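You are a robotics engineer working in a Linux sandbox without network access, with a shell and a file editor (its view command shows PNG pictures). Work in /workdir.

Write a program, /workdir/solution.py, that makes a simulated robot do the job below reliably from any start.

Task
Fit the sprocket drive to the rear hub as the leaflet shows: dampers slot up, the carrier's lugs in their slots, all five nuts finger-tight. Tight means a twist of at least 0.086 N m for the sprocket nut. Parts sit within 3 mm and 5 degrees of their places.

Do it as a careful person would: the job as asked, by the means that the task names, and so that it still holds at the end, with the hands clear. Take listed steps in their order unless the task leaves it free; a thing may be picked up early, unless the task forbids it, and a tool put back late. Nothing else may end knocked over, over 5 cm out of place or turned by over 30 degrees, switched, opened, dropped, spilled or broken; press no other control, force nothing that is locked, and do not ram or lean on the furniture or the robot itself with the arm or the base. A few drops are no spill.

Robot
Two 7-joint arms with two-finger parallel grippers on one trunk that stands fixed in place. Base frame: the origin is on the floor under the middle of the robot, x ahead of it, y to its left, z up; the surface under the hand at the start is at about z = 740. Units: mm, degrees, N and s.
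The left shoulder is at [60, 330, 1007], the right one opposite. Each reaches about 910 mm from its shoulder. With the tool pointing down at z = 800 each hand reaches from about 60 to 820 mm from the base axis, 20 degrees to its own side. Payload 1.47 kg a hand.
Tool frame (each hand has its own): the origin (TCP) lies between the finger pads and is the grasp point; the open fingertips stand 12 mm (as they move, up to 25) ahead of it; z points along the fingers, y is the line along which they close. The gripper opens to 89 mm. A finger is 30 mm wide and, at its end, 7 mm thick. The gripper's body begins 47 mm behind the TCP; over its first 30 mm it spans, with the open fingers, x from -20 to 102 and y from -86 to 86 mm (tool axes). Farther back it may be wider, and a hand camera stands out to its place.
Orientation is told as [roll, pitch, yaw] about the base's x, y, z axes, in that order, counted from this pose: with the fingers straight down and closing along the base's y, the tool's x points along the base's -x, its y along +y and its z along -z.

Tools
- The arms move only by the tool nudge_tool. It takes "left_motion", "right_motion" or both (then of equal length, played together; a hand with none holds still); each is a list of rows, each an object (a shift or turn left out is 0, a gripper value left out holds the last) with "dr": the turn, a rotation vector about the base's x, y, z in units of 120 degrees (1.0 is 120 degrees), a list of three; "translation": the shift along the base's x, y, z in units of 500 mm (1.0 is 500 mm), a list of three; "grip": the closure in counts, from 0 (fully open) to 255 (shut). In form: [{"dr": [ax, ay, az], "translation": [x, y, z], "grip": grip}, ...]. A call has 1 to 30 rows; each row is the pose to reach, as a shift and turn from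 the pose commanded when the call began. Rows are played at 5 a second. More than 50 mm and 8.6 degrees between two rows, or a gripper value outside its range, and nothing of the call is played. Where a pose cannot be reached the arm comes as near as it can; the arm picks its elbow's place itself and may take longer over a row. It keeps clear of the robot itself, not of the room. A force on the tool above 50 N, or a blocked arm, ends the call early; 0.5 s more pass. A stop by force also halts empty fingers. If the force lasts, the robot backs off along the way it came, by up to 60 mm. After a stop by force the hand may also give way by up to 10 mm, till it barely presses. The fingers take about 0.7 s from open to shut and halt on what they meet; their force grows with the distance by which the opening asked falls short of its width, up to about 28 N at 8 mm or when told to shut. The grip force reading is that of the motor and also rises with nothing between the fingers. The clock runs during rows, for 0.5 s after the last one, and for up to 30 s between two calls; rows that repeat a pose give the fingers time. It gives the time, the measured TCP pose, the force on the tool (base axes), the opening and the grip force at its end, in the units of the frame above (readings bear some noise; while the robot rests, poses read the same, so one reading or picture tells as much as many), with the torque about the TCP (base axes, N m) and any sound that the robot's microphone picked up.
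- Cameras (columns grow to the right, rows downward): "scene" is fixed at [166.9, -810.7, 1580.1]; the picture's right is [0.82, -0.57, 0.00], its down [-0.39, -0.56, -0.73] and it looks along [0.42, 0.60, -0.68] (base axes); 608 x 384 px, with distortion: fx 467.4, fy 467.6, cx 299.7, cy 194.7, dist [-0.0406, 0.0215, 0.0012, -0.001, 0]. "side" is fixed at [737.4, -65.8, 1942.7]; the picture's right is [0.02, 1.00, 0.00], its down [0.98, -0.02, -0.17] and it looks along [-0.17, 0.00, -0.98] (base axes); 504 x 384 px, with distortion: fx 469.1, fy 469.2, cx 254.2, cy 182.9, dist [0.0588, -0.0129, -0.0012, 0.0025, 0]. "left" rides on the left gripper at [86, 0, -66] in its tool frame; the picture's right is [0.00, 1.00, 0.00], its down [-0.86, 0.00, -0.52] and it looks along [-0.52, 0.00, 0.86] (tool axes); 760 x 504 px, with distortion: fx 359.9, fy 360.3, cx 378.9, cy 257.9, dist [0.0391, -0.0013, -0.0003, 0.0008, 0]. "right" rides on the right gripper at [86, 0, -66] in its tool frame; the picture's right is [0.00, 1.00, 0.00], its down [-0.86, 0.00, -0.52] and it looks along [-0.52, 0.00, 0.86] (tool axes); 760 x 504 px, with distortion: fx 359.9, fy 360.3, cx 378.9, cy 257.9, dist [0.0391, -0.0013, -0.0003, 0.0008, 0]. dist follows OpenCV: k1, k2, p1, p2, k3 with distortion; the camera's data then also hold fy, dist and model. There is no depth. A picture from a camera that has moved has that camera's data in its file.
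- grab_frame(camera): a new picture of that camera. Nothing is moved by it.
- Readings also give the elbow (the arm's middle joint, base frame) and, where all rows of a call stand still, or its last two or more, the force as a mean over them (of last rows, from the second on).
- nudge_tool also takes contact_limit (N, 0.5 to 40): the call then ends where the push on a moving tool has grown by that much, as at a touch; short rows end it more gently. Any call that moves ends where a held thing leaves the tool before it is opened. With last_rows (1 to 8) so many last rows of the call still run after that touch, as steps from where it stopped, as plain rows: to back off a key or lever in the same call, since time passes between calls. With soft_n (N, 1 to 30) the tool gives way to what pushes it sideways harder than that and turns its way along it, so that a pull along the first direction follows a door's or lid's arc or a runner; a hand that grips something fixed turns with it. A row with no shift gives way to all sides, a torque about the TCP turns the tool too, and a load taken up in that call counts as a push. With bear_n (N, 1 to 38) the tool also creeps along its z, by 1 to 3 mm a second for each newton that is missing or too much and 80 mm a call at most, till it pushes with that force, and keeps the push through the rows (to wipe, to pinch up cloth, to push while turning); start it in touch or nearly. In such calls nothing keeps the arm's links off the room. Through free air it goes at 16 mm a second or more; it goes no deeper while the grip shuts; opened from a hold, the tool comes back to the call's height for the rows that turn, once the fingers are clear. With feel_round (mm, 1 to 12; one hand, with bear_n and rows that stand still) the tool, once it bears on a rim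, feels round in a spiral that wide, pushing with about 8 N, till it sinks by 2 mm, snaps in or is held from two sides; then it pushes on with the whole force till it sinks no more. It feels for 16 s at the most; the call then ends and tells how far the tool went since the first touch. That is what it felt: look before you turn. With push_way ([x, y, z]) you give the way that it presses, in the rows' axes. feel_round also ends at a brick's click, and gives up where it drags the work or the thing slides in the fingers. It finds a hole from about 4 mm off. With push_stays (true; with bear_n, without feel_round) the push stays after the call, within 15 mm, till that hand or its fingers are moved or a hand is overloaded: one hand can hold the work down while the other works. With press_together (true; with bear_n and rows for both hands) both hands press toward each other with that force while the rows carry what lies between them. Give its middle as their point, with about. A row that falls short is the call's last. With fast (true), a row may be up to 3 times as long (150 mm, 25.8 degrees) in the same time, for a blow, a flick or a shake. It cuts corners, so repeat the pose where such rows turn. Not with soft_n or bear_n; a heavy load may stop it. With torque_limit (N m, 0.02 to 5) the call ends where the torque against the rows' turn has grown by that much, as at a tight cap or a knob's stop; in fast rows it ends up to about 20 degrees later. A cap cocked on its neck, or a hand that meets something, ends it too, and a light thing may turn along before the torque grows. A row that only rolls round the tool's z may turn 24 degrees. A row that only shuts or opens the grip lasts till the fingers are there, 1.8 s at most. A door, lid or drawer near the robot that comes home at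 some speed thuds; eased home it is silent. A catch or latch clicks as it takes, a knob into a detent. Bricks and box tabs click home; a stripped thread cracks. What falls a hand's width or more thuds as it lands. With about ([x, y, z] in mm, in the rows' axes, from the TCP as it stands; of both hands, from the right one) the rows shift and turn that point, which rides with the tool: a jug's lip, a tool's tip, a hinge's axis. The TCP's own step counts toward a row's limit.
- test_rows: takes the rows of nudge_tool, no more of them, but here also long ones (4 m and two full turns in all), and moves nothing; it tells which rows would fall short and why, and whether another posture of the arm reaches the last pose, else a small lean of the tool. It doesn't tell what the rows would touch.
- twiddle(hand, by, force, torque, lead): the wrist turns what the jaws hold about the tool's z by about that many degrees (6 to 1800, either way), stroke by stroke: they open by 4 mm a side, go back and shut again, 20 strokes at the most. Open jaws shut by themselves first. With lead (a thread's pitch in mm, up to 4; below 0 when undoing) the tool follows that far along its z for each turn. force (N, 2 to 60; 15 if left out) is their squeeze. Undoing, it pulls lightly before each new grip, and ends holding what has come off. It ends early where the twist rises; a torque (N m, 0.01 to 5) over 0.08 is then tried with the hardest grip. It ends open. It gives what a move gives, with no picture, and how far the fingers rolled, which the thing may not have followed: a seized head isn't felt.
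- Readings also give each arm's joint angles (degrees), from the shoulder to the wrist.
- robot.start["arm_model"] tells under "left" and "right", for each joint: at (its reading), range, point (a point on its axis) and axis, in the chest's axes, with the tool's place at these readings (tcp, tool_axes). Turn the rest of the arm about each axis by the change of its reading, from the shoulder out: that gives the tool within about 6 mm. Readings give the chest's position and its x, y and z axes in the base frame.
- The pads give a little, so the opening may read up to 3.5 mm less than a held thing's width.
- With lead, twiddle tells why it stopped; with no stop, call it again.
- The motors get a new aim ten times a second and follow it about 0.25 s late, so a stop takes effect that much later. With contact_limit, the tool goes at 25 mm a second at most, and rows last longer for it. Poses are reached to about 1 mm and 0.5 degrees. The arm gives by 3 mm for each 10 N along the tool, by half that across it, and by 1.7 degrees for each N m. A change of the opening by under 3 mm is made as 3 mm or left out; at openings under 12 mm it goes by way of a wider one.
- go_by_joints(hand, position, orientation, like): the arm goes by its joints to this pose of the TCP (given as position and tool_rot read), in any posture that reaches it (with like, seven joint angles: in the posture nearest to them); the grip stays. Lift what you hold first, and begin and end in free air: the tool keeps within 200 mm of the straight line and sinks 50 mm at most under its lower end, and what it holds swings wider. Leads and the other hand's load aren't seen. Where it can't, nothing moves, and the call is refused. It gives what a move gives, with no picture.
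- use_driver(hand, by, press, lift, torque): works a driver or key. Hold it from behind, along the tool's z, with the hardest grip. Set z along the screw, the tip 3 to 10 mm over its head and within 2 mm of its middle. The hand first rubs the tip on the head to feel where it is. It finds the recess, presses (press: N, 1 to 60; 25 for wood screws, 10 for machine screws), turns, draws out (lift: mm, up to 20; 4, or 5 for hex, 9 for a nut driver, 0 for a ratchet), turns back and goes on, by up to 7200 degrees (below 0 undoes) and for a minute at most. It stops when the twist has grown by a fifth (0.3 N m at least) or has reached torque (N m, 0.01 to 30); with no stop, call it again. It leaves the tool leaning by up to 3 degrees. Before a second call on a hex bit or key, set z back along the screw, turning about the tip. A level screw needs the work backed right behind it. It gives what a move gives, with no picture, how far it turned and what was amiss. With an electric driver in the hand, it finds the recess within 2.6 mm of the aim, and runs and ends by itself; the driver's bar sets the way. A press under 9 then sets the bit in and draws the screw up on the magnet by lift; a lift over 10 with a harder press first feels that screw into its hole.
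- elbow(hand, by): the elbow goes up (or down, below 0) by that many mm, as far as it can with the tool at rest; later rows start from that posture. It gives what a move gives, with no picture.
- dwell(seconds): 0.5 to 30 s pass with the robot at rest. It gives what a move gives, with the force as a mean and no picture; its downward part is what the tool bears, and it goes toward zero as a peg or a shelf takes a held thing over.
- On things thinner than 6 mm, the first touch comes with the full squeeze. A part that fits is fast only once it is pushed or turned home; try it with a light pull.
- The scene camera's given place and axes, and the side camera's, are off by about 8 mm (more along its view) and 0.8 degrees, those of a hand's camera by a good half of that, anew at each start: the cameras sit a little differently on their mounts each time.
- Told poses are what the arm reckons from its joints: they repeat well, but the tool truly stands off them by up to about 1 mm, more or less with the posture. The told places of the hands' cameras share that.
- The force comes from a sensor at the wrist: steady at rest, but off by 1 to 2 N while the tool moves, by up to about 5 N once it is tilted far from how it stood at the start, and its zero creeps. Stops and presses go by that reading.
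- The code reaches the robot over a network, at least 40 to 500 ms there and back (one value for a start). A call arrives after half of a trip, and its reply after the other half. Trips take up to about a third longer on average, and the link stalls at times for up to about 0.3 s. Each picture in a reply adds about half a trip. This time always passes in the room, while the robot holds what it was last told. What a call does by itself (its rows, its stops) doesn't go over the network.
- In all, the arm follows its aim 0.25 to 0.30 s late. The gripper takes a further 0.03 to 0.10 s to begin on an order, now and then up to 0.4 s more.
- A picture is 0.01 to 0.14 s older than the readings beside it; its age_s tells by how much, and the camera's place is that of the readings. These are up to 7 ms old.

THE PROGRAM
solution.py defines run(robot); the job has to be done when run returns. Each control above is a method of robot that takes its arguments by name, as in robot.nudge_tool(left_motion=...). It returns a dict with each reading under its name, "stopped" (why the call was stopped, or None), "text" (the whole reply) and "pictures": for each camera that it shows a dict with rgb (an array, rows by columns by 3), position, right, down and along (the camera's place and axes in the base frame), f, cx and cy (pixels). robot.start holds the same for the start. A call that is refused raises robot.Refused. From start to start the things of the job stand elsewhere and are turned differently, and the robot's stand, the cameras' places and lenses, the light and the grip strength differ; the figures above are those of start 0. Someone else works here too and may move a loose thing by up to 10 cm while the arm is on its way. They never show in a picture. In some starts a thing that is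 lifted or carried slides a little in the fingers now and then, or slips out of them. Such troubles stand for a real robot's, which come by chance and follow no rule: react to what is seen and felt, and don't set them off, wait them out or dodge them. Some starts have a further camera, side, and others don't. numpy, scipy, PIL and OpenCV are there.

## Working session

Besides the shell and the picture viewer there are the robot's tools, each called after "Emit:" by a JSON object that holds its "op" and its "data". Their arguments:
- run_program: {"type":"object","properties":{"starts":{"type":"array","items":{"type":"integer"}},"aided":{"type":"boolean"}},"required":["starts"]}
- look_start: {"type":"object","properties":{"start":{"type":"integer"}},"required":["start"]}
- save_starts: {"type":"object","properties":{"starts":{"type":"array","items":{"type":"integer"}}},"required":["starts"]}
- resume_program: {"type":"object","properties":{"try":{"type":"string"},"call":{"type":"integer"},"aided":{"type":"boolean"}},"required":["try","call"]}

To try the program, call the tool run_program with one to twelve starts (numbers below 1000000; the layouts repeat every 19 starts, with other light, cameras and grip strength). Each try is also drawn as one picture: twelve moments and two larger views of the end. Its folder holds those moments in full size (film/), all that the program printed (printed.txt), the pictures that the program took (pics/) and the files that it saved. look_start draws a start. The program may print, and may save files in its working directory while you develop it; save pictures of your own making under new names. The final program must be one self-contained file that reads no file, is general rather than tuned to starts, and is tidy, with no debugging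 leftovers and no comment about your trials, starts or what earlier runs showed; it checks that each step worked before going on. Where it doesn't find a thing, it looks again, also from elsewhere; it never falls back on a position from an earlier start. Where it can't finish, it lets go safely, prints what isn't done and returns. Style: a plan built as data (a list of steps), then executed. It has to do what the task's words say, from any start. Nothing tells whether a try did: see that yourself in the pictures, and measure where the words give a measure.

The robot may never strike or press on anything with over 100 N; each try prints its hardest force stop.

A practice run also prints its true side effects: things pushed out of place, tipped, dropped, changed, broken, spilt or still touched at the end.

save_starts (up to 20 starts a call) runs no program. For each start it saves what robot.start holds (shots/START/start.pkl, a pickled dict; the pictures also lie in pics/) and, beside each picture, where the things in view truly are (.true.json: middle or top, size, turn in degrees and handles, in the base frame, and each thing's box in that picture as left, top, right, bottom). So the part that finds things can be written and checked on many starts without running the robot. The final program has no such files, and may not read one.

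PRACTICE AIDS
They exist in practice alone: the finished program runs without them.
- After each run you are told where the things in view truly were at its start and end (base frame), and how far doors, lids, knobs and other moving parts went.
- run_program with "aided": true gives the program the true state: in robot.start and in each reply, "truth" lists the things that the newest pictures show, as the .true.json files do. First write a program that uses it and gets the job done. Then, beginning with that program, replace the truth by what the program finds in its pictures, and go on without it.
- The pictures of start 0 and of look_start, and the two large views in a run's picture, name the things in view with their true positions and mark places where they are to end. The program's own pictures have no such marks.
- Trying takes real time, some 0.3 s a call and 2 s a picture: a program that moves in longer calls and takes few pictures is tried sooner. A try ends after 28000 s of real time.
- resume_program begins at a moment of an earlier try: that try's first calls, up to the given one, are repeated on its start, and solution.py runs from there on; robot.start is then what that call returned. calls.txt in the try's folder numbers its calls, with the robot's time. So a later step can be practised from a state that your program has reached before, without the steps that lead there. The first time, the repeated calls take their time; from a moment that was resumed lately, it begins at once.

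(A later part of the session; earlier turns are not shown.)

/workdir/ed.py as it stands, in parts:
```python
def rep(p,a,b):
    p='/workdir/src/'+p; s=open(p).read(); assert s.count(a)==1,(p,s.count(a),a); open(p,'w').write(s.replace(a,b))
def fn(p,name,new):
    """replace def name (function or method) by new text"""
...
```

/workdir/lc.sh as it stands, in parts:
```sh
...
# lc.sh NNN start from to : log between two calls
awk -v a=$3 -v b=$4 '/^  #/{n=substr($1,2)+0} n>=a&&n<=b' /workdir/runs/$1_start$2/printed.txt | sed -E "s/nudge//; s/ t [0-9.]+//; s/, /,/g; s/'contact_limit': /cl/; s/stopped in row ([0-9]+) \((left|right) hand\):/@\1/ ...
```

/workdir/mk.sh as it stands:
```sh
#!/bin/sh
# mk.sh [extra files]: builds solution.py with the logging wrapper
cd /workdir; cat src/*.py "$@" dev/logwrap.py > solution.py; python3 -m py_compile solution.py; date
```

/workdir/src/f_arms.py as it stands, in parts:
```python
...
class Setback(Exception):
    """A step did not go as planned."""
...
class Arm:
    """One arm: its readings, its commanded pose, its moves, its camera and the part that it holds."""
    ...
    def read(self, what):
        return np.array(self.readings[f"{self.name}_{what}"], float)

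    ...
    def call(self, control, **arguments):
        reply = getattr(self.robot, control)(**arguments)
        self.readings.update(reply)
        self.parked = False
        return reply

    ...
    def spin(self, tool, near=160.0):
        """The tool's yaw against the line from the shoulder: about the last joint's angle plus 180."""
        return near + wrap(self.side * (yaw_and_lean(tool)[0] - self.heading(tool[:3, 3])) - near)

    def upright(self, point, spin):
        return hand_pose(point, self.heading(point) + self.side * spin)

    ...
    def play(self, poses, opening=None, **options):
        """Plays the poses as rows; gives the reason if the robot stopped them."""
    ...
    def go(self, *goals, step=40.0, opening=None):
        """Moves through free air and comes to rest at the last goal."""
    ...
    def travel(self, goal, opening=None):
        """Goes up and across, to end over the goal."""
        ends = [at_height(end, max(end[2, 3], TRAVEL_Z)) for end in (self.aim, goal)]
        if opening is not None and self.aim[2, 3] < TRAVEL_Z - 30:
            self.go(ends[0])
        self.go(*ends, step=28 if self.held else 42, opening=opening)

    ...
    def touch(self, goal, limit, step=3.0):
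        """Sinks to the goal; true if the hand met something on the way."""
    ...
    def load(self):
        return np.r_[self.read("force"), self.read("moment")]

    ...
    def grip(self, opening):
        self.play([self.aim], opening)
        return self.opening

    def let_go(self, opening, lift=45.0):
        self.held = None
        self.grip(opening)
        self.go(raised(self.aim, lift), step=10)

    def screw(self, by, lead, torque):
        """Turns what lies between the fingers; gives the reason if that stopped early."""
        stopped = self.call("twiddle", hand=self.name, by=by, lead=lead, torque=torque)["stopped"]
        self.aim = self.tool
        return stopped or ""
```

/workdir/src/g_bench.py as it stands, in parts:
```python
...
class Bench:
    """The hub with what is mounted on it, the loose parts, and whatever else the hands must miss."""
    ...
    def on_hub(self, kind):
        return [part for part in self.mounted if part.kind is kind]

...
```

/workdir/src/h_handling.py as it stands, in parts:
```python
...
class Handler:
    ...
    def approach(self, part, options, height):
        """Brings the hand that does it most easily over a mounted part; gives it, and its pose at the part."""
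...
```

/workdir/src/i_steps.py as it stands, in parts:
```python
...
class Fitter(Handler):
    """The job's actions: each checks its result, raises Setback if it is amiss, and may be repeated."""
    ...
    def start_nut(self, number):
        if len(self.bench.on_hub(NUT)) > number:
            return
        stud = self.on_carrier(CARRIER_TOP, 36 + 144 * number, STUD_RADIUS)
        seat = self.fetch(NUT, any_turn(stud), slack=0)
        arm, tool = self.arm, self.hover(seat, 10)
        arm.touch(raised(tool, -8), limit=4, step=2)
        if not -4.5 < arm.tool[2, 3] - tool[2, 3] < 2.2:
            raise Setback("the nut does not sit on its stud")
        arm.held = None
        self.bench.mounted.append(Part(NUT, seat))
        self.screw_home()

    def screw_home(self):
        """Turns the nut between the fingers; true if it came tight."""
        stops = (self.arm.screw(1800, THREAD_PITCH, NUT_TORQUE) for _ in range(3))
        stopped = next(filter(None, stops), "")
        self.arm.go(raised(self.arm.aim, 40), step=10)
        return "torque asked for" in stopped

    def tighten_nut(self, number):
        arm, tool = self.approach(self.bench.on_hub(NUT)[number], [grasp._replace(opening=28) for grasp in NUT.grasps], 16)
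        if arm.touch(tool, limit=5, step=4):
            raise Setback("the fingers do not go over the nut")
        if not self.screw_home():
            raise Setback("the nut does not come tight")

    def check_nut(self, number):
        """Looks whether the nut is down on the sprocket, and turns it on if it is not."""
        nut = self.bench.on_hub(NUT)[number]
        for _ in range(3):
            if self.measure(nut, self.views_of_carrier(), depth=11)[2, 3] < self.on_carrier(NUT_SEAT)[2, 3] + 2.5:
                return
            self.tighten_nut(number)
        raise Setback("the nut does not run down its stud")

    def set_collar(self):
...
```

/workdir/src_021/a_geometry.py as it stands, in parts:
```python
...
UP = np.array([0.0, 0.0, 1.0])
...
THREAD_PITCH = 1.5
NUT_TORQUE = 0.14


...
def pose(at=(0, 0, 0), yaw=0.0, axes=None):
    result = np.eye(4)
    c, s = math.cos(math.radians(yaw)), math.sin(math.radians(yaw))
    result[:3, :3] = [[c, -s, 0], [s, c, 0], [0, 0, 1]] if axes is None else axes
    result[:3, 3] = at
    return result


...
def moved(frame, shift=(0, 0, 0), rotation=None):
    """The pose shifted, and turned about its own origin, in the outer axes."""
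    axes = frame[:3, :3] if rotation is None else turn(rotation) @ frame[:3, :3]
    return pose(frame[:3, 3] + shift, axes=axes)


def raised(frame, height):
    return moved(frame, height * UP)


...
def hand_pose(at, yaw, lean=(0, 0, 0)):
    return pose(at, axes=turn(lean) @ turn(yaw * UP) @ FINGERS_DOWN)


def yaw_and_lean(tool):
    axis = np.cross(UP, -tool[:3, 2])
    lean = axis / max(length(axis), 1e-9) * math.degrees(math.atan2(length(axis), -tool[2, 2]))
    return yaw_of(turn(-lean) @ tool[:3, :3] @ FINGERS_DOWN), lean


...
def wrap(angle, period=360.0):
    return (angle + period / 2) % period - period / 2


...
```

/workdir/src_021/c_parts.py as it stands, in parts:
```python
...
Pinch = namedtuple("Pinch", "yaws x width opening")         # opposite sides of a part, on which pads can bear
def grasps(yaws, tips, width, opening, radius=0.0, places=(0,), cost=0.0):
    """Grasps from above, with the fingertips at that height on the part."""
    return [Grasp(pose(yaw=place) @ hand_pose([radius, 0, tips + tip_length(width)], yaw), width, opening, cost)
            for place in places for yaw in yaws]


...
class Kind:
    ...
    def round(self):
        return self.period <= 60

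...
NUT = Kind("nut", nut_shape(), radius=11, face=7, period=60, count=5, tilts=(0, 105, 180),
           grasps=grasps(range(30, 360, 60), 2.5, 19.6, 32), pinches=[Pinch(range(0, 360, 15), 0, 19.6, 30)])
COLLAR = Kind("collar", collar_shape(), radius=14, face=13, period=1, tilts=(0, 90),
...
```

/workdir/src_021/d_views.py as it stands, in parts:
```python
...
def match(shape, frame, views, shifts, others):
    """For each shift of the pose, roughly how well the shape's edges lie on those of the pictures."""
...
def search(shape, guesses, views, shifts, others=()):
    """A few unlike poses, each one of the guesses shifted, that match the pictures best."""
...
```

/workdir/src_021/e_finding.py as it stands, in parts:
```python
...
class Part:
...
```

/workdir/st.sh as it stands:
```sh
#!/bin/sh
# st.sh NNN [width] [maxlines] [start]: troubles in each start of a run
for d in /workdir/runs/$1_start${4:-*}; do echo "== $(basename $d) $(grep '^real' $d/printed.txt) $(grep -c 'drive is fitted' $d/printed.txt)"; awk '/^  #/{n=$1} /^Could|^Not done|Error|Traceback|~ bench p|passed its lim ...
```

```bash
cd /workdir && for s in 114 117 122; do ./st.sh 022 120 20 $s; done
```

```text
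== 022_start114 real 2012 sim 1698.2 0
#348 p INJECT sprocket 18 20 [596,-143,916]
#348 ! the sprocket got away.
#451 ! no sprocket lay where a hand can take it.
#499 ! no sprocket lay where a hand can take it.
#547 ! no sprocket lay where a hand can take it.
#595 ! no sprocket lay where a hand can take it.
#643 ! no sprocket lay where a hand can take it.
#691 ! no sprocket lay where a hand can take it.
#739 ! no sprocket lay where a hand can take it.
#742 Not done: lower the sprocket over the studs; screw on nut 1; screw on nut 2; screw on nut 3; screw on nut 4; screw 
== 022_start117 real 1524 sim 1409.2 0
#295 p INJECT carrier 13 17 [614,3,915]
#295 ! the carrier got away.
#398 ! no carrier lay where a hand can take it.
#446 ! no carrier lay where a hand can take it.
#494 ! no carrier lay where a hand can take it.
#542 ! no carrier lay where a hand can take it.
#590 ! no carrier lay where a hand can take it.
#619 p175 new [(carrier,[877,-111,740],0,.58)]
#625 p178 => None
#644 ! no carrier lay where a hand can take it.
#692 ! no carrier lay where a hand can take it.
#695 Not done: set the carriers lugs into the slots; lower the sprocket over the studs; screw on nut 1; screw on nut 2; 
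== 022_start122 real 3010 sim 2262.3 1
#94   #94 l passed its limit at 50
#431 p INJECT nut 19 21 [502,217,892]
#431 ! the nut got away.
#487 p92 new [(nut,[502,195,862],12,.76)]
#493 p95 => None
#516 p100 new [(nut,[370,-31,740],0,.7)]
#522 p103 => (nut,[370,-31,740],0,.7)
#569 p123 new [(nut,[501,198,871],1,.8)]
#575 p126 => (nut,[501,199,871],0,.79)
#597 p131 new [(nut,[340,30,740],0,.75)]
#603 p134 => (nut,[340,30,740],0,.77)
```

```bash
cd /workdir; python3 - <<'E'
import re,glob,numpy as np
for d in sorted(glob.glob('/workdir/runs/02[12]_start*'))[::2]+['/workdir/runs/022_start122']:
    L=[l for l in open(d+'/printed.txt') if re.match(r'  #\d+ [lr] ',l)][:30]
    M=np.array([eval(re.search(r' M (\[.*?\])',l).group(1)) for l in L])
    print(d[-12:],M.std(0).round(3),M.mean(0).round(3),end=' | ')
E
echo; grep -n "STEP" runs/022_start122/printed.txt | tail -13 | cut -c1-70; awk '/^STEP .*tighten nut 3/{t=1} /^STEP .*tighten nut 4/{t=0} t' runs/022_start122/printed.txt | cut -c1-260|tail -4;  awk '/^STEP \[22\]/{t=1} /^STEP \[23\]/{t=0} t' runs/022_start122/printed.txt | grep -v " pic" | sed -E 's/ t [0-9.]+//; s/, /,/g; s/nudge//' | cut -c1-150
```

```text
021_start100 [0.046 0.04  0.014] [ 0.01  -0.038 -0.002] | 021_start102 [0.029 0.039 0.015] [-0.016 -0.01  -0.006] | 021_start105 [0.02  0.034 0.007] [-0.005  0.025 -0.001] | 021_start108 [0.037 0.041 0.01 ] [-0.013  0.023  0.006] | 021_start112 [0.035 0.06  0.021] [-0.041 -0.027 -0.008] | /021_start97 [0.03  0.039 0.009] [-0.014 -0.037  0.001] | 022_start113 [0.038 0.031 0.019] [0.02  0.006 0.007] | 022_start115 [0.024 0.035 0.007] [ 0.    -0.     0.002] | 022_start118 [0.02  0.029 0.012] [0.034 0.009 0.002] | 022_start122 [0.043 0.033 0.01 ] [-0.02   0.032 -0.005] | 022_start125 [0.034 0.038 0.006] [-0.019 -0.016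 -0.001] | 022_start122 [0.043 0.033 0.01 ] [-0.02   0.032 -0.005] | 
673:STEP [13] screw on nut 5 call 626 t 1779.0
699:STEP [14] tighten nut 1 call 649 t 1963.4
705:STEP [15] tighten nut 2 call 654 t 1984.2
712:STEP [16] tighten nut 3 call 660 t 2005.4
719:STEP [17] tighten nut 4 call 666 t 2025.2
726:STEP [18] tighten nut 5 call 672 t 2045.7
733:STEP [19] slide the collar onto the axle call 678 t 2066.4
760:STEP [20] probe call 702 t 2104.4
778:STEP [21] probe call 717 t 2129.3
803:STEP [22] probe call 739 t 2164.1
831:STEP [23] probe call 764 t 2202.4
849:STEP [24] probe call 779 t 2228.6
868:STEP [25] take the hands clear call 795 t 2256.3
  #663 l nudge  t 2010.1 [418.4, 155.0, 914.4] [0.4, -0.4, 105.4] F [0.3, -0.6, 0.0] M [0.04, 0.03, -0.02] o 27.3 0.1 j -49 
  #664 l nudge {'contact_limit': 5} t 2011.7 [418.2, 154.8, 897.9] [0.4, -0.4, 105.7] F [0.4, -0.8, -0.3] M [0.09, 0.05, -0.01] o 27.3 0.2 j -49 
  #665 l twidd {'by': 1800, 'lead': 1.5, 'torque': 0.14} t 2023.4 [418.7, 154.3, 898.4] [0.1, -0.5, 99.6] F [0.2, -0.3, -0.2] M [0.02, 0.02, -0.01] o 30.1 0.0 j -55 fingers rolled: 7.0 | strokes: 2 | stopped: the twist at the wrist rose to the torque asked for
  #666 l nudge  t 2025.2 [419.1, 154.9, 938.6] [0.1, -0.5, 99.6] F [0.2, -0.5, -0.2] M [0.04, 0.02, -0.01] o 30.1 0.0 j -55 
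STEP [22] probe call 739
  #740 l   [450.6,199.9,984.9] [0.2,0.1,-148.6] F [-0.2,-0.4,-0.7] M [0.02,-0.04,-0.01] o 88.7 0.1 j 45 
  #742 l   [450.6,199.7,984.9] [-0.2,-0.3,51.6] F [-0.1,-0.1,-0.6] M [-0.02,-0.02,-0.01] o 88.7 0.0 j -111 
  ~ measure ['nut'] p157 [417.6,154.5,870.6] -157.6 d [0.0,-0.1,-0.5,-0.2,0.2,6.8] fit 0.89
  #744 l   [417.8,154.8,985.2] [0.4,-0.2,112.5] F [-0.1,-0.2,-0.5] M [-0.01,-0.02,-0.01] o 27.9 0.1 j -45 
  #745 l   [418.2,155.1,913.2] [0.6,-0.2,112.6] F [0.1,-0.1,-0.1] M [-0.01,0.0,-0.01] o 27.9 0.2 j -44 
  #746 l  {'contact_limit': 5} [418.4,155.1,898.3] [0.6,-0.2,112.6] F [0.2,-0.3,-0.2] M [0.0,0.02,-0.01] o 27.9 0.0 j -44 
  #747 l   [418.2,154.9,898.2] [0.6,-0.1,112.6] F [-0.5,-0.7,-0.2] M [0.0,-0.01,-0.01] o 19.5 28.3 j -44 
  #748 l   [418.2,154.9,898.2] [0.6,-0.1,112.6] F [-0.7,-0.7,-0.2] M [0.01,-0.02,-0.01] o 19.5 27.3 j -44 
  #749 l   [418.2,154.9,898.2] [0.6,-0.1,112.1] F [-0.2,0.0,-0.3] M [-0.06,0.0,0.01] o 19.5 28.1 j -44 
  #750 l   [418.2,154.9,898.2] [0.6,-0.1,111.6] F [-0.2,-0.1,-0.1] M [-0.03,-0.03,-0.01] o 19.5 27.6 j -45 
  #751 l   [418.2,154.9,898.2] [0.6,-0.1,111.1] F [0.2,-0.3,-0.2] M [0.0,0.02,0.01] o 19.5 27.5 j -45 
  #752 l   [418.1,154.9,898.2] [0.5,-0.1,110.6] F [-0.2,-0.9,-0.2] M [0.1,-0.1,-0.02] o 19.5 27.6 j -46 
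  #753 l   [418.1,154.8,898.2] [0.4,-0.1,110.1] F [-0.8,-0.1,0.1] M [0.03,-0.16,0.0] o 19.5 28.5 j -46 
  #754 l   [418.1,154.8,898.2] [0.4,-0.1,109.6] F [0.2,-0.6,-0.2] M [-0.01,0.04,-0.04] o 19.5 27.8 j -47 
  #755 l   [418.1,154.9,898.2] [0.6,0.1,109.2] F [0.2,-0.6,-0.1] M [0.07,-0.15,0.04] o 19.5 27.4 j -47 
  #756 l   [418.1,154.9,898.2] [0.5,0.1,108.7] F [0.3,-0.6,-0.2] M [0.05,-0.03,0.08] o 19.5 27.7 j -48 
  #757 l   [418.1,154.9,898.3] [0.5,0.1,108.0] F [-0.6,-0.3,0.1] M [0.03,-0.06,0.03] o 19.5 27.9 j -48 
  #758 l   [418.1,154.9,898.3] [0.5,0.1,107.6] F [-0.2,-0.6,-0.2] M [0.07,0.06,-0.01] o 19.5 27.5 j -49 
  #759 l   [418.1,154.9,898.3] [0.4,0.0,107.2] F [0.1,-0.4,-0.4] M [0.02,0.05,0.12] o 19.5 28.5 j -49 
  #760 l   [418.1,154.9,898.2] [0.4,0.0,107.2] F [0.4,-0.2,-0.2] M [-0.01,0.04,0.0] o 28.5 0.0 j -49 
  #761 l   [417.6,154.5,943.1] [0.4,0.0,107.2] F [-0.5,-0.2,-0.5] M [-0.02,-0.08,-0.01] o 28.5 0.1 j -50 
  #762 l   [418.6,154.7,985.3] [0.4,0.1,107.2] F [0.0,-0.4,-0.4] M [0.03,0.0,0.0] o 28.5 0.0 j -50 
  #763 l   [450.3,200.2,985.3] [0.2,-0.2,131.2] F [-0.3,-0.4,-0.4] M [0.03,-0.04,0.0] o 88.7 0.0 j -33 
PROBE 2 [(0.0,0.0),(-0.5,0.02),(-1.0,0.0),(-1.5,0.02),(-2.0,-0.01),(-2.5,0.01),(-3.0,-0.03),(-3.4,0.05),(-3.9,0.09),(-4.6,0.04),(-5.0,0.0),(-5.4,0.13)
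```

```bash
cd /workdir && cat > dev/nutturn.py <<'E'
import re,glob,pickle,sys,numpy as np
for d in sorted(sum((glob.glob('/workdir/runs/%s*'%r) for r in sys.argv[1:]),[])):
    t=open(d+'/printed.txt').read(); m=re.search(r'tighten nut 1 call (\d+)',t)
    if not m: continue
    c=int(m.group(1)); P=pickle.load(open(d+'/meta.pkl','rb'))
    seg=t[m.start():t.index('slide the collar onto the axle call')]
    tw=[(eval(a),float(o),float(r)) for a,o,r in re.findall(r"twidd .*?\} t \S+ (\[.*?\]).* o (\S+) .*rolled: (\S+)",seg)]
    e=re.search(r'probe call (\d+)',t); e=int(e.group(1)) if e else 1e9
    def yaw(p,ps):
        for q in ps[::-1]:
            for x in q['truth'] or []:
                if 'nut' in x['name'] and np.hypot(x['centre'][0]-p[0],x['centre'][1]-p[1])<6: return x['yaw']
    print(d[-12:],' '.join('roll%3d o%.1f turn%4d |'%(r,o,-((yaw(p,[q for q in P if q['call']<e])-yaw(p,[q for q in P if q['call']<=c])+180)%360-180)) for p,o,r in tw))
E
python3 dev/nutturn.py 019 022_start122; cat dev/e6.py | head -60
```

```text
/019_start38 roll 21 o30.4 turn   2 | roll 30 o30.4 turn   4 | roll 31 o30.4 turn   3 | roll 30 o30.4 turn   2 | roll 31 o30.4 turn   2 |
/019_start42 roll 31 o30.4 turn   4 | roll 30 o30.4 turn   3 | roll 30 o30.4 turn   5 | roll 29 o30.4 turn   1 | roll 29 o30.4 turn   2 |
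/019_start46 roll 31 o30.4 turn   6 | roll 30 o30.4 turn   2 | roll 22 o30.4 turn   2 | roll  1 o29.4 turn   1 | roll 31 o30.4 turn   4 |
/019_start49 roll 30 o30.4 turn   2 | roll 31 o30.4 turn   3 | roll 31 o30.4 turn   2 | roll 30 o30.4 turn   3 | roll 21 o30.4 turn   2 |
/019_start53 roll  1 o29.7 turn   0 | roll 22 o30.4 turn   1 | roll 29 o30.4 turn   2 | roll  1 o29.7 turn   0 | roll 30 o30.4 turn   2 |
/019_start54 roll 22 o30.4 turn   0 | roll 31 o30.4 turn   2 | roll 31 o30.4 turn   5 | roll 29 o30.4 turn   1 | roll 29 o30.4 turn   2 |
022_start122 roll  1 o29.4 turn   1 | roll 22 o30.4 turn  -1 | roll  7 o30.1 turn  -6 | roll 22 o30.4 turn  -1 | roll 28 o30.4 turn   1 |
def run(robot):
    R=dict(robot.start); L=Arm(robot,'left',R); A=Arm(robot,'right',R)
    C=pose([450.1,.5,879.7],126.0)
    for k,(x,y,yaw) in enumerate([(332,-349,78),(464,-374,-154)]):
        print('NUT')
        part=pose([x,y+.4,740],yaw); place=C@pose(yaw=36+72*(k+1))@pose([55,0,0])
        g=min([hand_pose([0,0,2.5+tip_length(17)],60*k) for k in range(6)],key=lambda g:abs(A.spin(part@g)-150))
        go(A,at(A.aim,970),at(part@g,970),raised(part@g,25),opening=32); go(A,part@g,step=5,contact_limit=5); A.look(); A.grip(0)
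        T=hand_pose((place@g)[:3,3],A.heading(place[:3,3])-150)
        go(A,at(part@g,960),at(T,960),raised(T,6),step=25); A.aim=A.tool; go(A,raised(T,4)); A.look()
        if k==0:
            for z in range(2,-8,-1):
                go(A,raised(T,z))
                if A.read('force')[2]>4: break
        else:
            go(A,raised(T,-8),step=2,contact_limit=4)
        truth(A,'nut')
        for _ in range(3):
            r=A.call('twiddle',hand='right',by=360 if k==0 and _==0 else 1800,lead=1.25,torque=.15); print(r['text'][-600:] if _==0 else '',[k for k in r if not k.startswith(('left','right'))]); A.aim=A.tool
            truth(A,'nut')
        go(A,raised(A.aim,40),step=10); A.look()
```

```bash
cd /workdir; sed -n 699,703p runs/022_start122/calls.txt; awk '/^STEP \[20\]/{t=1} t&&/contact_limit/' runs/022_start122/printed.txt | cut -c1-110
cat > dev/q0.py <<'E'

# dev: probing helpers, for 022_start122 after the collar
NUTS={}
def ty(A,p):
    T=_L.r.grab_frame(camera=A.name).get('truth') or []
    T=[t['yaw'] for t in T if 'nut' in t['name'] and math.hypot(t['centre'][0]-p[0],t['centre'][1]-p[1])<6]
    return int(T[0]) if T else None
def mz(A,n=6):
    M=[]
    for _ in range(n): A.play([A.aim]); M.append(A.load()[5])
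    return round(float(np.mean(M)),3),round(float(np.std(M)),3)
def onto(A,p,z=898.0,off=0):
    A.travel(A.upright([*p,z],150),28); y=ty(A,p)
    T=min((hand_pose([*p,z],y+off+60*k) for k in range(6)),key=lambda T:abs(A.spin(T)-170))
    A.go(raised(T,16)); A.touch(T,5,4); return y
def quiet(robot,name='left'):
    return Arm(robot.r,name,dict(robot.start))
def sweep(A,p,steps,n=5,every=1):
    y0=yaw_and_lean(A.tool)[0]; out=[]
    for i,s in enumerate(steps):
        A.play([moved(A.aim,rotation=[0,0,-s])]); m=mz(A,n)
        out.append('%.0f:%.2f~%.2f%s'%(-wrap(yaw_and_lean(A.tool)[0]-y0),*m,'@%s'%ty(A,p) if (i+1)%every==0 else ''))
    print('   ',' '.join(out).replace('0.','.'))
E
cat > dev/q1.py <<'E'
def run(robot):
    A=quiet(robot)
    for p in ((418.2,155.0),(450.0,255.2)):
        y=onto(A,p); print('nut',p,'yaw',y,'free',mz(A)); print('  grip',A.grip(0),mz(A),ty(A,p))
        sweep(A,p,[1]*10+[2]*8,every=2); sweep(A,p,[-1]*8+[-2]*10,every=2); sweep(A,p,[3]*4+[2]*12,every=2)
        A.let_go(28); print('  end',ty(A,p))
E
./mk.sh dev/q0.py dev/q1.py
```

```text
699 2099.0 s nudge_tool
700 2099.1 s grab_frame
701 2104.4 s nudge_tool
702 2104.5 s grab_frame
703 2106.2 s nudge_tool
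  #709 l nudge {'contact_limit': 5} t 2119.3 [482.9, 154.3, 898.0] [0.0, 0.1, 116.2] F [0.3, -0.5, -0.2] M [0.
  #724 l nudge {'contact_limit': 5} t 2145.3 [450.7, 253.8, 898.2] [-0.1, -0.4, 147.8] F [0.3, -0.1, 0.0] M [-
  #746 l nudge {'contact_limit': 5} t 2180.0 [418.4, 155.1, 898.3] [0.6, -0.2, 112.6] F [0.2, -0.3, -0.2] M [0
  #771 l nudge {'contact_limit': 5} t 2218.6 [502.5, 216.1, 898.6] [-0.6, 0.1, 133.6] F [0.4, -0.6, -0.2] M [0
  #786 l nudge {'contact_limit': 5} t 2245.0 [398.3, 216.0, 897.6] [-0.3, -0.6, 118.5] F [0.1, -0.8, -0.1] M [
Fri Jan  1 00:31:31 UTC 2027
```

Emit:
{"op": "resume_program", "data": {"try": "022_start122", "call": 701, "aided": true}}

```text
start 122: the program ran to its end; ended at 2672 s after 719 calls; force stops 1, the hardest at 50 N; side effects: none; picture: runs/023_start122/film.png
truly, at the start (base frame, mm): rubber damper middle [342.0, 581.0, 751.0], turned -177.0 degrees; rubber damper middle [349.0, 675.0, 751.0], turned -60.0 degrees; rubber damper middle [284.0, 220.0, 751.0], turned 52.0 degrees; rubber damper middle [618.0, 514.0, 751.0], turned -87.0 degrees; rubber damper middle [257.0, 602.0, 751.0], turned -23.0 degrees; sprocket carrier middle [434.0, 444.0, 760.0], turned -7.0 degrees; rear sprocket middle [499.0, -121.0, 761.0], turned -93.0 degrees; axle collar middle [287.0, 298.0, 748.0], turned 174.0 degrees; sprocket nut middle [282.0, -270.0, 746.0], turned 35.0 degrees; sprocket nut middle [317.0, 86.0, 746.0], turned 121.0 degrees; sprocket nut middle [494.0, 56.0, 746.0], turned 48.0 degrees; sprocket nut middle [590.0, 122.0, 746.0], turned 59.0 degrees; sprocket nut middle [270.0, -75.0, 746.0], turned -157.0 degrees; sprocket rest middle [499.0, -121.0, 749.0], turned -93.0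 degrees
truly, at the end (base frame, mm): rubber damper middle [478.0, 239.0, 844.0], turned 55.0 degrees; rubber damper middle [495.0, 186.0, 844.0], turned -18.0 degrees; rubber damper middle [451.0, 153.0, 844.0], turned -90.0 degrees; rubber damper middle [422.0, 238.0, 844.0], turned 126.0 degrees; sprocket carrier middle [450.0, 200.0, 860.0], turned -18.0 degrees; rear sprocket middle [451.0, 200.0, 866.0], turned -90.0 degrees; axle collar middle [450.0, 200.0, 888.0], turned -138.0 degrees; sprocket nut middle [398.0, 217.0, 875.0], turned 59.0 degrees; sprocket nut middle [483.0, 155.0, 875.0], turned -123.0 degrees; sprocket nut middle [450.0, 255.0, 875.0], turned 85.0 degrees; sprocket nut middle [418.0, 155.0, 875.0], turned 107.0 degrees; sprocket nut middle [502.0, 217.0, 875.0], turned -46.0 degrees; leaflet middle [734.0, 183.0, 873.0], turned -90.0 degrees; sprocket rest middle [497.0, -119.0, 749.0], turned -92.0 degrees
```

```bash
cd /workdir; grep -v '^ *$' runs/023_start122/printed.txt | cut -c1-420
```

```text
nut (418.2, 155.0) yaw 111 free (-0.003, 0.005)
  grip 19.5 (-0.002, 0.007) 111
    1:.01~.01 2:.01~.02@109 3:.00~.04 4:-.00~.06@107 5:-.05~.04 6:-.02~.06@106 7:.02~.08 8:-.03~.04@106 9:-.02~.08 10:-.01~.08@106 12:-.09~.03 14:-.03~.06@107 16:-.01~.03 18:-.01~.01@109 20:-.01~.01 22:.01~.01@120 24:.00~.01 26:.01~.00@116
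    -1:-.01~.01 -2:.00~.01@118 -3:-.02~.01 -4:-.01~.00@120 -5:-.01~.01 -6:-.01~.01@122 -7:-.00~.00 -8:-.01~.00@124 -10:-.01~.00 -12:-.01~.01@128 -14:-.01~.01 -16:-.02~.00@131 -18:-.01~.00 -20:-.01~.00@135 -22:-.00~.01 -24:-.01~.00@139 -26:-.01~.01 -28:-.01~.01@143
    3:.01~.00 6:.01~.00@138 9:.01~.00 12:.01~.01@132 14:.01~.00 16:.02~.00@127 18:.02~.00 20:.02~.00@123 22:.02~.01 24:.02~.00@119 26:.01~.00 28:.01~.00@115 30:.01~.00 32:.01~.01@111 34:-.00~.03 36:.03~.04@107
  end 107
nut (450.0, 255.2) yaw 88 free (0.0, 0.0)
  grip 19.5 (-0.048, 0.052) 88
    1:.03~.04 2:-.02~.04@88 3:.02~.04 4:-.01~.05@88 5:-.01~.04 6:-.01~.06@88 7:.01~.02 8:-.05~.04@88 9:-.06~.07 10:-.03~.02@88 12:-.08~.04 14:-.05~.04@89 16:-.11~.03 18:-.08~.02@90 20:-.08~.01 21:.00~.01@96 24:-.01~.02 26:-.00~.03@92
    -1:.01~.04 -2:.01~.01@94 -3:-.01~.00 -4:-.00~.01@96 -5:-.01~.01 -6:.01~.01@98 -7:-.01~.01 -8:.00~.00@100 -10:-.00~.01 -12:.00~.01@104 -14:.00~.00 -16:.01~.00@108 -18:.00~.01 -20:-.01~.01@112 -22:.00~.01 -24:-.00~.01@116 -26:-.00~.01 -28:-.01~.01@120
    3:.02~.00 6:.00~.01@114 9:.02~.01 12:.02~.00@108 14:.01~.00 16:.01~.01@104 18:.01~.01 20:.01~.01@100 22:.01~.01 24:.02~.01@96 26:.00~.02 28:.01~.04@92 30:.02~.06 32:.10~.05@89 34:.11~.04 36:.17~.06@85
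  end 85
real 1818 sim 2104.4
```

```bash
cd /workdir
cat > e.py <<'E'
from ed import *
rep('a_geometry.py', """NUT_TORQUE = 0.14
""", """NUT_FLATS = 17.2
NUT_TORQUE = 0.15       # well over the 0.086 N m that count as tight
""")
rep('c_parts.py', "grasps=grasps(range(30, 360, 60), 2.5, 19.6, 32), pinches=[Pinch(range(0, 360, 15), 0, 19.6, 30)])",
                  "grasps=grasps(range(0, 360, 60), 2.5, NUT_FLATS, 32), pinches=[Pinch(range(0, 360, 15), 0, 19.6, 30)])")
rep('f_arms.py', """        return stopped or ""
""", """        return stopped or ""

    def wrench(self, torque):
        \"\"\"Grips a nut and turns it on by steps; true once the wrist bears that torque with the pads on its flats.\"\"\"
        unloaded, twists = self.load()[5], []
        self.grip(0)
        while abs(self.opening - NUT_FLATS) < 1.3 and len(twists) < 40:     # past a corner, the jaws would undo it
            if len(twists) >= 4 and np.mean(twists[-4:]) > torque:
                return True
            if self.play([moved(self.aim, rotation=-1.2 * UP)]):
                break
            twists.append(self.load()[5] - unloaded)
        return False
""")
fn('i_steps.py','screw_home','''
    def screw_home(self):
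        """Turns the nut between the fingers till it resists."""
        any(self.arm.screw(1800, THREAD_PITCH, NUT_TORQUE) for _ in range(3))
        self.arm.go(raised(self.arm.aim, 40), step=10)

    def straddle(self, nut):
        """Lowers the open fingers of a hand over a mounted nut."""
        arm, tool = self.approach(nut, [grasp._replace(opening=28) for grasp in NUT.grasps], 16)
        if arm.touch(tool, limit=5, step=4):
            raise Setback("the fingers do not go over the nut")
        return arm
''')
fn('i_steps.py','tighten_nut','')
rep('i_steps.py', """            self.tighten_nut(number)
        raise Setback("the nut does not run down its stud")
""", """            self.straddle(nut)
            self.screw_home()
        raise Setback("the nut does not run down its stud")

    def tighten_nut(self, number):
        \"\"\"Feels for the nut's flats and twists it by them.\"\"\"
        arm = self.straddle(self.bench.on_hub(NUT)[number])
        for _ in range(4):
            if arm.wrench(NUT_TORQUE):
                arm.let_go(28)
                return
            arm.grip(28)
            arm.go(moved(arm.aim, rotation=15 * UP))
        raise Setback("the nut does not come tight")
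""")
E
python3 e.py
cat > dev/q2.py <<'E'
_w=Arm.wrench
def _wrench(s,t):
    log=[]; p0=Arm.play
    def play(a,*x,**k):
        r=p0(a,*x,**k); log.append('%.2f/%.1f'%(a.load()[5],a.opening)); return r
    Arm.play=play
    try: ok=_w(s,t)
    finally: Arm.play=p0
    print('   wrench',ok,' '.join(log).replace('0.','.')); return ok
Arm.wrench=_wrench
def run(robot):
    F=Fitter(robot.r); A=F.arm; F.arms[1].parked=True
    F.bench=b=Bench.__new__(Bench); b.mounted=[]
    P=((418.2,155.0),(450.3,254.6),(482.9,154.6),(502.5,216.4),(398.2,216.4))
    for n,(p,off) in enumerate(zip(P,(0,3,-3,30,-12))):
        A.travel(A.upright([*p,900],150),60); y=ty(A,p)
        b.mounted.append(Part(NUT,pose([*p,870.6],y+30+off)))
        print('nut',n,'off',off,'yaw',y); F.tighten_nut(n); A.travel(A.upright([*p,900],150),60); print('   after',ty(A,p))
    for p in P[:2]:
        y=onto(A,p,off=30); print('undo',y,'grip',A.grip(0),mz(A,3)); sweep(A,p,[-1.5]*10,n=3,every=2); A.let_go(28)
E
./mk.sh dev/q0.py dev/q2.py
```

```text
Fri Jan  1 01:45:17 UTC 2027
```

Emit:
{"op": "resume_program", "data": {"try": "022_start122", "call": 701, "aided": true}}

```text
start 122: the program ran to its end; ended at 2302 s after 200 calls; force stops 0; side effects: none; picture: runs/024_start122/film.png
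truly, at the start (base frame, mm): rubber damper middle [342.0, 581.0, 751.0], turned -177.0 degrees; rubber damper middle [349.0, 675.0, 751.0], turned -60.0 degrees; rubber damper middle [284.0, 220.0, 751.0], turned 52.0 degrees; rubber damper middle [618.0, 514.0, 751.0], turned -87.0 degrees; rubber damper middle [257.0, 602.0, 751.0], turned -23.0 degrees; sprocket carrier middle [434.0, 444.0, 760.0], turned -7.0 degrees; rear sprocket middle [499.0, -121.0, 761.0], turned -93.0 degrees; axle collar middle [287.0, 298.0, 748.0], turned 174.0 degrees; sprocket nut middle [282.0, -270.0, 746.0], turned 35.0 degrees; sprocket nut middle [317.0, 86.0, 746.0], turned 121.0 degrees; sprocket nut middle [494.0, 56.0, 746.0], turned 48.0 degrees; sprocket nut middle [590.0, 122.0, 746.0], turned 59.0 degrees; sprocket nut middle [270.0, -75.0, 746.0], turned -157.0 degrees; sprocket rest middle [499.0, -121.0, 749.0], turned -93.0 degrees
truly, at the end (base frame, mm): sprocket carrier middle [450.0, 200.0, 860.0], turned -18.0 degrees; rear sprocket middle [451.0, 201.0, 866.0], turned -90.0 degrees; axle collar middle [450.0, 200.0, 888.0], turned -138.0 degrees; sprocket nut middle [398.0, 217.0, 875.0], turned 59.0 degrees; sprocket nut middle [483.0, 156.0, 875.0], turned -124.0 degrees; sprocket nut middle [450.0, 255.0, 876.0], turned 101.0 degrees; sprocket nut middle [418.0, 155.0, 876.0], turned 119.0 degrees; sprocket nut middle [502.0, 217.0, 875.0], turned -49.0 degrees; leaflet middle [734.0, 183.0, 873.0], turned -90.0 degrees; sprocket rest middle [497.0, -119.0, 749.0], turned -92.0 degrees
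```

```bash
cd /workdir; grep -v '^ *$' runs/024_start122/printed.txt | cut -c1-330
```

```text
nut 0 off 0 yaw 111
   wrench True -.01/16.7 .00/16.7 .01/16.7 .08/16.7 .11/16.7 .15/17.1 .16/17.1 .18/17.1
   after 103
nut 1 off 3 yaw 87
   wrench True -.13/17.1 .00/17.1 .12/17.1 .22/17.1 .21/17.1 .21/17.1
   after 86
nut 2 off -3 yaw -124
   wrench True .10/17.7 .42/17.7 .35/17.7 .36/18.0 .31/18.0
   after -124
nut 3 off 30 yaw -46
   wrench False -.04/19.5
   wrench False .10/18.9
   wrench True .09/16.7 .19/16.7 .13/17.1 .18/17.1 .24/17.1
   after -49
nut 4 off -12 yaw 59
   wrench False .09/18.3 .27/18.9
   wrench True -.09/17.1 .02/17.1 .15/16.7 .23/17.1 .28/17.1
   after 58
undo 104 grip 17.1 (-0.06, 0.022)
    -1:-.05~.03 -3:.01~.05@107 -4:-.05~.01 -6:.00~.03@110 -7:-.03~.00 -9:-.02~.01@113 -10:-.02~.00 -12:-.02~.01@116 -13:-.03~.01 -15:-.01~.01@119
undo 86 grip 16.7 (-0.047, 0.083)
    -1:-.14~.03 -3:-.04~.03@88 -4:-.09~.03 -6:-.02~.06@92 -7:-.03~.01 -9:-.00~.01@95 -10:-.01~.01 -12:-.00~.01@97 -13:.00~.00 -15:-.01~.00@101
real 420 sim 2104.4
```

```bash
cd /workdir; cat > e.py <<'E'
from ed import *
rep('a_geometry.py', "NUT_TORQUE = 0.15       # well over the 0.086 N m that count as tight", "SEATING_TORQUE, FINAL_TORQUE = 0.14, 0.2                    # N m; 0.086 counts as tight")
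rep('i_steps.py', "arm.wrench(NUT_TORQUE)", "arm.wrench(FINAL_TORQUE)")
fn('i_steps.py','screw_home','')
rep('i_steps.py', """            self.straddle(nut)
            self.screw_home()
""", """            self.straddle(nut).screw_down()
""")
rep('i_steps.py', "        self.screw_home()\n", "        arm.screw_down()\n")
fn('f_arms.py','screw','''
    def screw_down(self):
        """Turns the nut between the fingers till it resists, and lifts them off it."""
        for _ in range(3):
            if self.call("twiddle", hand=self.name, by=1800, lead=THREAD_PITCH, torque=SEATING_TORQUE)["stopped"]:
                break
        self.aim = self.tool
        self.go(raised(self.aim, 40), step=10)
''')
rep('f_arms.py', "if len(twists) >= 4 and np.mean(twists[-4:]) > torque:", "if sum(twists[-4:]) / 4 > torque:")
E
python3 e.py; python3 - <<'E'
import re,glob,numpy as np
v=[np.median([float(x) for x in re.findall(r' o 31\.\d (\d\d\.\d)',open(d).read())] or [np.nan]) for d in glob.glob('/workdir/runs/0[12]*/printed.txt')]
print('grip force range',np.nanmin(v),np.nanmax(v))
E
./lc.sh 022 124 330 337 | cut -c1-190; ./lc.sh 022 124 356 364 | cut -c1-190; echo; ./lc.sh 022 122 84 97 | cut -c1-150 | grep -v " pic"; sed -n 1,25p dev/t22.py
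```

```text
grip force range 21.85 28.15
 #330 l [601.3,172.4,985.5] [0.0,37.0,111.1] F [0.0,0.3,0.7] o 82.0 0.1 j -89 
 #331 l {cl8} [601.3,172.2,836.8] [0.0,37.0,111.1] F [0.1,0.4,0.6] o 82.0 0.1 j -108 
 #332 l {cl8} [601.3,172.5,807.0] [0.0,37.0,111.2] F [0.1,0.1,0.6] o 82.0 0.0 j -112 
 #333 l [601.3,172.6,807.0] [0.0,37.0,111.1] F [-0.1,0.3,0.7] o 82.0 0.1 j -112 
 #334 pic 82 left
 ~ take ['damper'] p82 [601.0,173.0,740.0] -68.9 d [0.2,-0.2,-0.0,0.0,-0.0,0.1] fit 0.75
 #335 l {cl6} [602.2,173.7,795.7] [0.1,37.0,111.2] F [0.2,0.8,1.3] o 82.0 0.1 j -114 @5 touch
 #336 l [601.5,173.4,796.0] [0.0,37.0,111.1] F [0.2,1.9,1.5] o 82.0 0.0 j -114 
 #337 l [601.8,173.2,840.8] [0.0,37.0,111.2] F [-0.1,0.2,0.6] o 82.0 0.0 j -107 
Could not fit damper 4,slot up: the damper got away.
STEP [] free the hand call 337
 #357 l [601.5,172.0,985.3] [0.0,37.1,111.3] F [0.1,0.2,0.9] o 82.0 0.1 j -86 
 #358 l {cl8} [601.2,172.5,835.6] [0.0,37.0,111.3] F [0.1,0.2,0.8] o 82.0 0.0 j -98 
 #359 l {cl8} [601.1,172.4,806.9] [0.0,37.0,111.3] F [-0.2,-0.2,0.8] o 82.0 0.1 j -101 
 #360 l [601.0,172.7,806.7] [0.0,37.0,111.3] F [0.1,0.1,0.8] o 82.0 0.0 j -101 
 #361 pic 90 left
 ~ take ['damper'] p90 [600.9,173.0,740.0] -69.0 d [0.2,0.3,-0.0,0.0,-0.0,-0.3] fit 0.72
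 #362 l {cl6} [601.9,173.3,796.0] [0.1,37.1,111.4] F [0.3,0.7,1.6] o 82.0 0.2 j -101 @5 touch
 #363 l [601.3,172.7,796.0] [0.0,37.0,111.3] F [0.4,2.1,1.3] o 82.0 0.2 j -101 
 #364 l [601.3,172.0,841.0] [0.0,37.0,111.3] F [0.2,0.3,0.8] o 82.0 0.1 j -97 
Could not fit damper 4,slot up: the damper got away.
STEP [] free the hand call 364

 #84 l [597.2,125.4,985.4] 28.6 F [-0.1,-0.3,-0.5] o 88.7 0.1 j -122 
 ~ move left nut [590.0,121.0,740.0] tilt 0 lean 0 w 19.6 -> [280.0,30.0,740.0] tilt 0 lean 0 cost 15
 #87 l [597.8,124.5,984.5] 24.9 F [0.1,-0.2,-0.2] o 30.1 0.1 j -126 
 #88 l [597.5,124.4,801.6] 24.9 F [0.2,0.0,-0.5] o 30.1 0.0 j -120 
 ~ take ['nut'] p25 [591.0,121.2,740.0] 28.5 d [0.7,0.2,0.0,-0.0,-0.0,3.5] fit 0.89
 #90 l {cl6} [598.3,124.6,767.3] 28.3 F [-1.1,0.5,4.0] o 30.1 0.4 j -116 
 #91 l [598.3,125.0,769.1] 28.3 F [-1.4,0.9,6.5] o 17.1 25.9 j -116 
 #92 l [597.8,125.2,780.4] 28.3 F [0.2,0.2,-0.5] o 17.1 25.9 j -117 
 #93 l [280.9,38.1,782.2] 90.2 F [-0.3,-0.2,-0.7] o 17.1 25.4 j -34 
 #94 l {cl4} [280.3,38.4,767.9] 90.2 F [0.0,0.2,-0.7] o 17.1 25.9 j -30 @6 the force on the tool passed its limit at 50 N (the readings are from after
 #95 l [280.3,38.5,767.9] 90.2 F [-0.2,0.0,-0.4] o 30.4 0.0 j -30 
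 #96 l [279.7,38.4,812.9] 90.2 F [0.1,0.0,-0.4] o 30.4 0.1 j -40 
STEP [2] fit damper 1,slot up call 96
 #97 l [400.5,559.6,1099.9] -179.9 F [0.2,-0.1,-0.4] o 30.4 0.1 j -31 
# planner on tumbled parts
from t21 import *
import gzip
def restore(run,key=None):
    S=pickle.load(gzip.open(f'../runs/{run}/states.pkl')); d=S[key if key is not None else max(S)]['bench']
    b=Bench.__new__(Bench); b.__dict__.update(d); b.mounted,b.loose=([Part(KINDS[n],T) for n,T in d[k]] for k in('mounted','loose'))
    b.dropped={KINDS[k]:v for k,v in d.get('dropped',{}).items()}; b.astray={KINDS[k] for k in d.get('astray',())}; return b
if __name__=='__main__':
  run=sys.argv[1]; arms=fake(int(run[9:])); rng=np.random.default_rng(int(run[9:]))
  for K,tilt,key in [(DAMPER,180,8),(DAMPER,90,8),(DAMPER,-90,8),(DAMPER,0,8),(COLLAR,90,20),(COLLAR,0,20),(NUT,105,19),(NUT,180,19),(NUT,0,19)]:
    out=f'{K.name} {tilt}:'
    for trial in range(4):
        b=restore(run,key); H=b.hub
        seats=[H@pose(yaw=36+y)@pose([47.5,0,-22]) for y in FIFTHS[:2]] if K is DAMPER else any_turn(raised(H,25))
        while True:
            r=[140,160,220,300][trial]; T=pose(H[:3,3]*[1,1,0]+polar(r,rng.uniform(0,360),740),rng.uniform(0,360))@K.tipped(tilt); p=Part(K,T)
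            if T[0,3]>260 and T[0,3]<H[0,3]+150 and not len(within(b.obstacles(),T,K.radius)): break
        b.loose.append(p); t0=time.time()
        out+=f" | r{r}"
        for n in range(6):
            if direct_moves(arms,p,seats,b.obstacles(p),4): out+=' ok'; break
            m=next(relay_moves(arms,p,seats,b),None)
            if not m: out+=f' NONE{(p.frame[:2,3]-H[:2,3]).round()}'; break
            out+=f" {m.arm.name[0]}{tilt_of(m.goal):.0f}"
            y=m.goal[:3,1]; t=min(K.tilts,key=lambda t:length(K.tipped(t)[2,:3]-m.goal[2,:3]))
```

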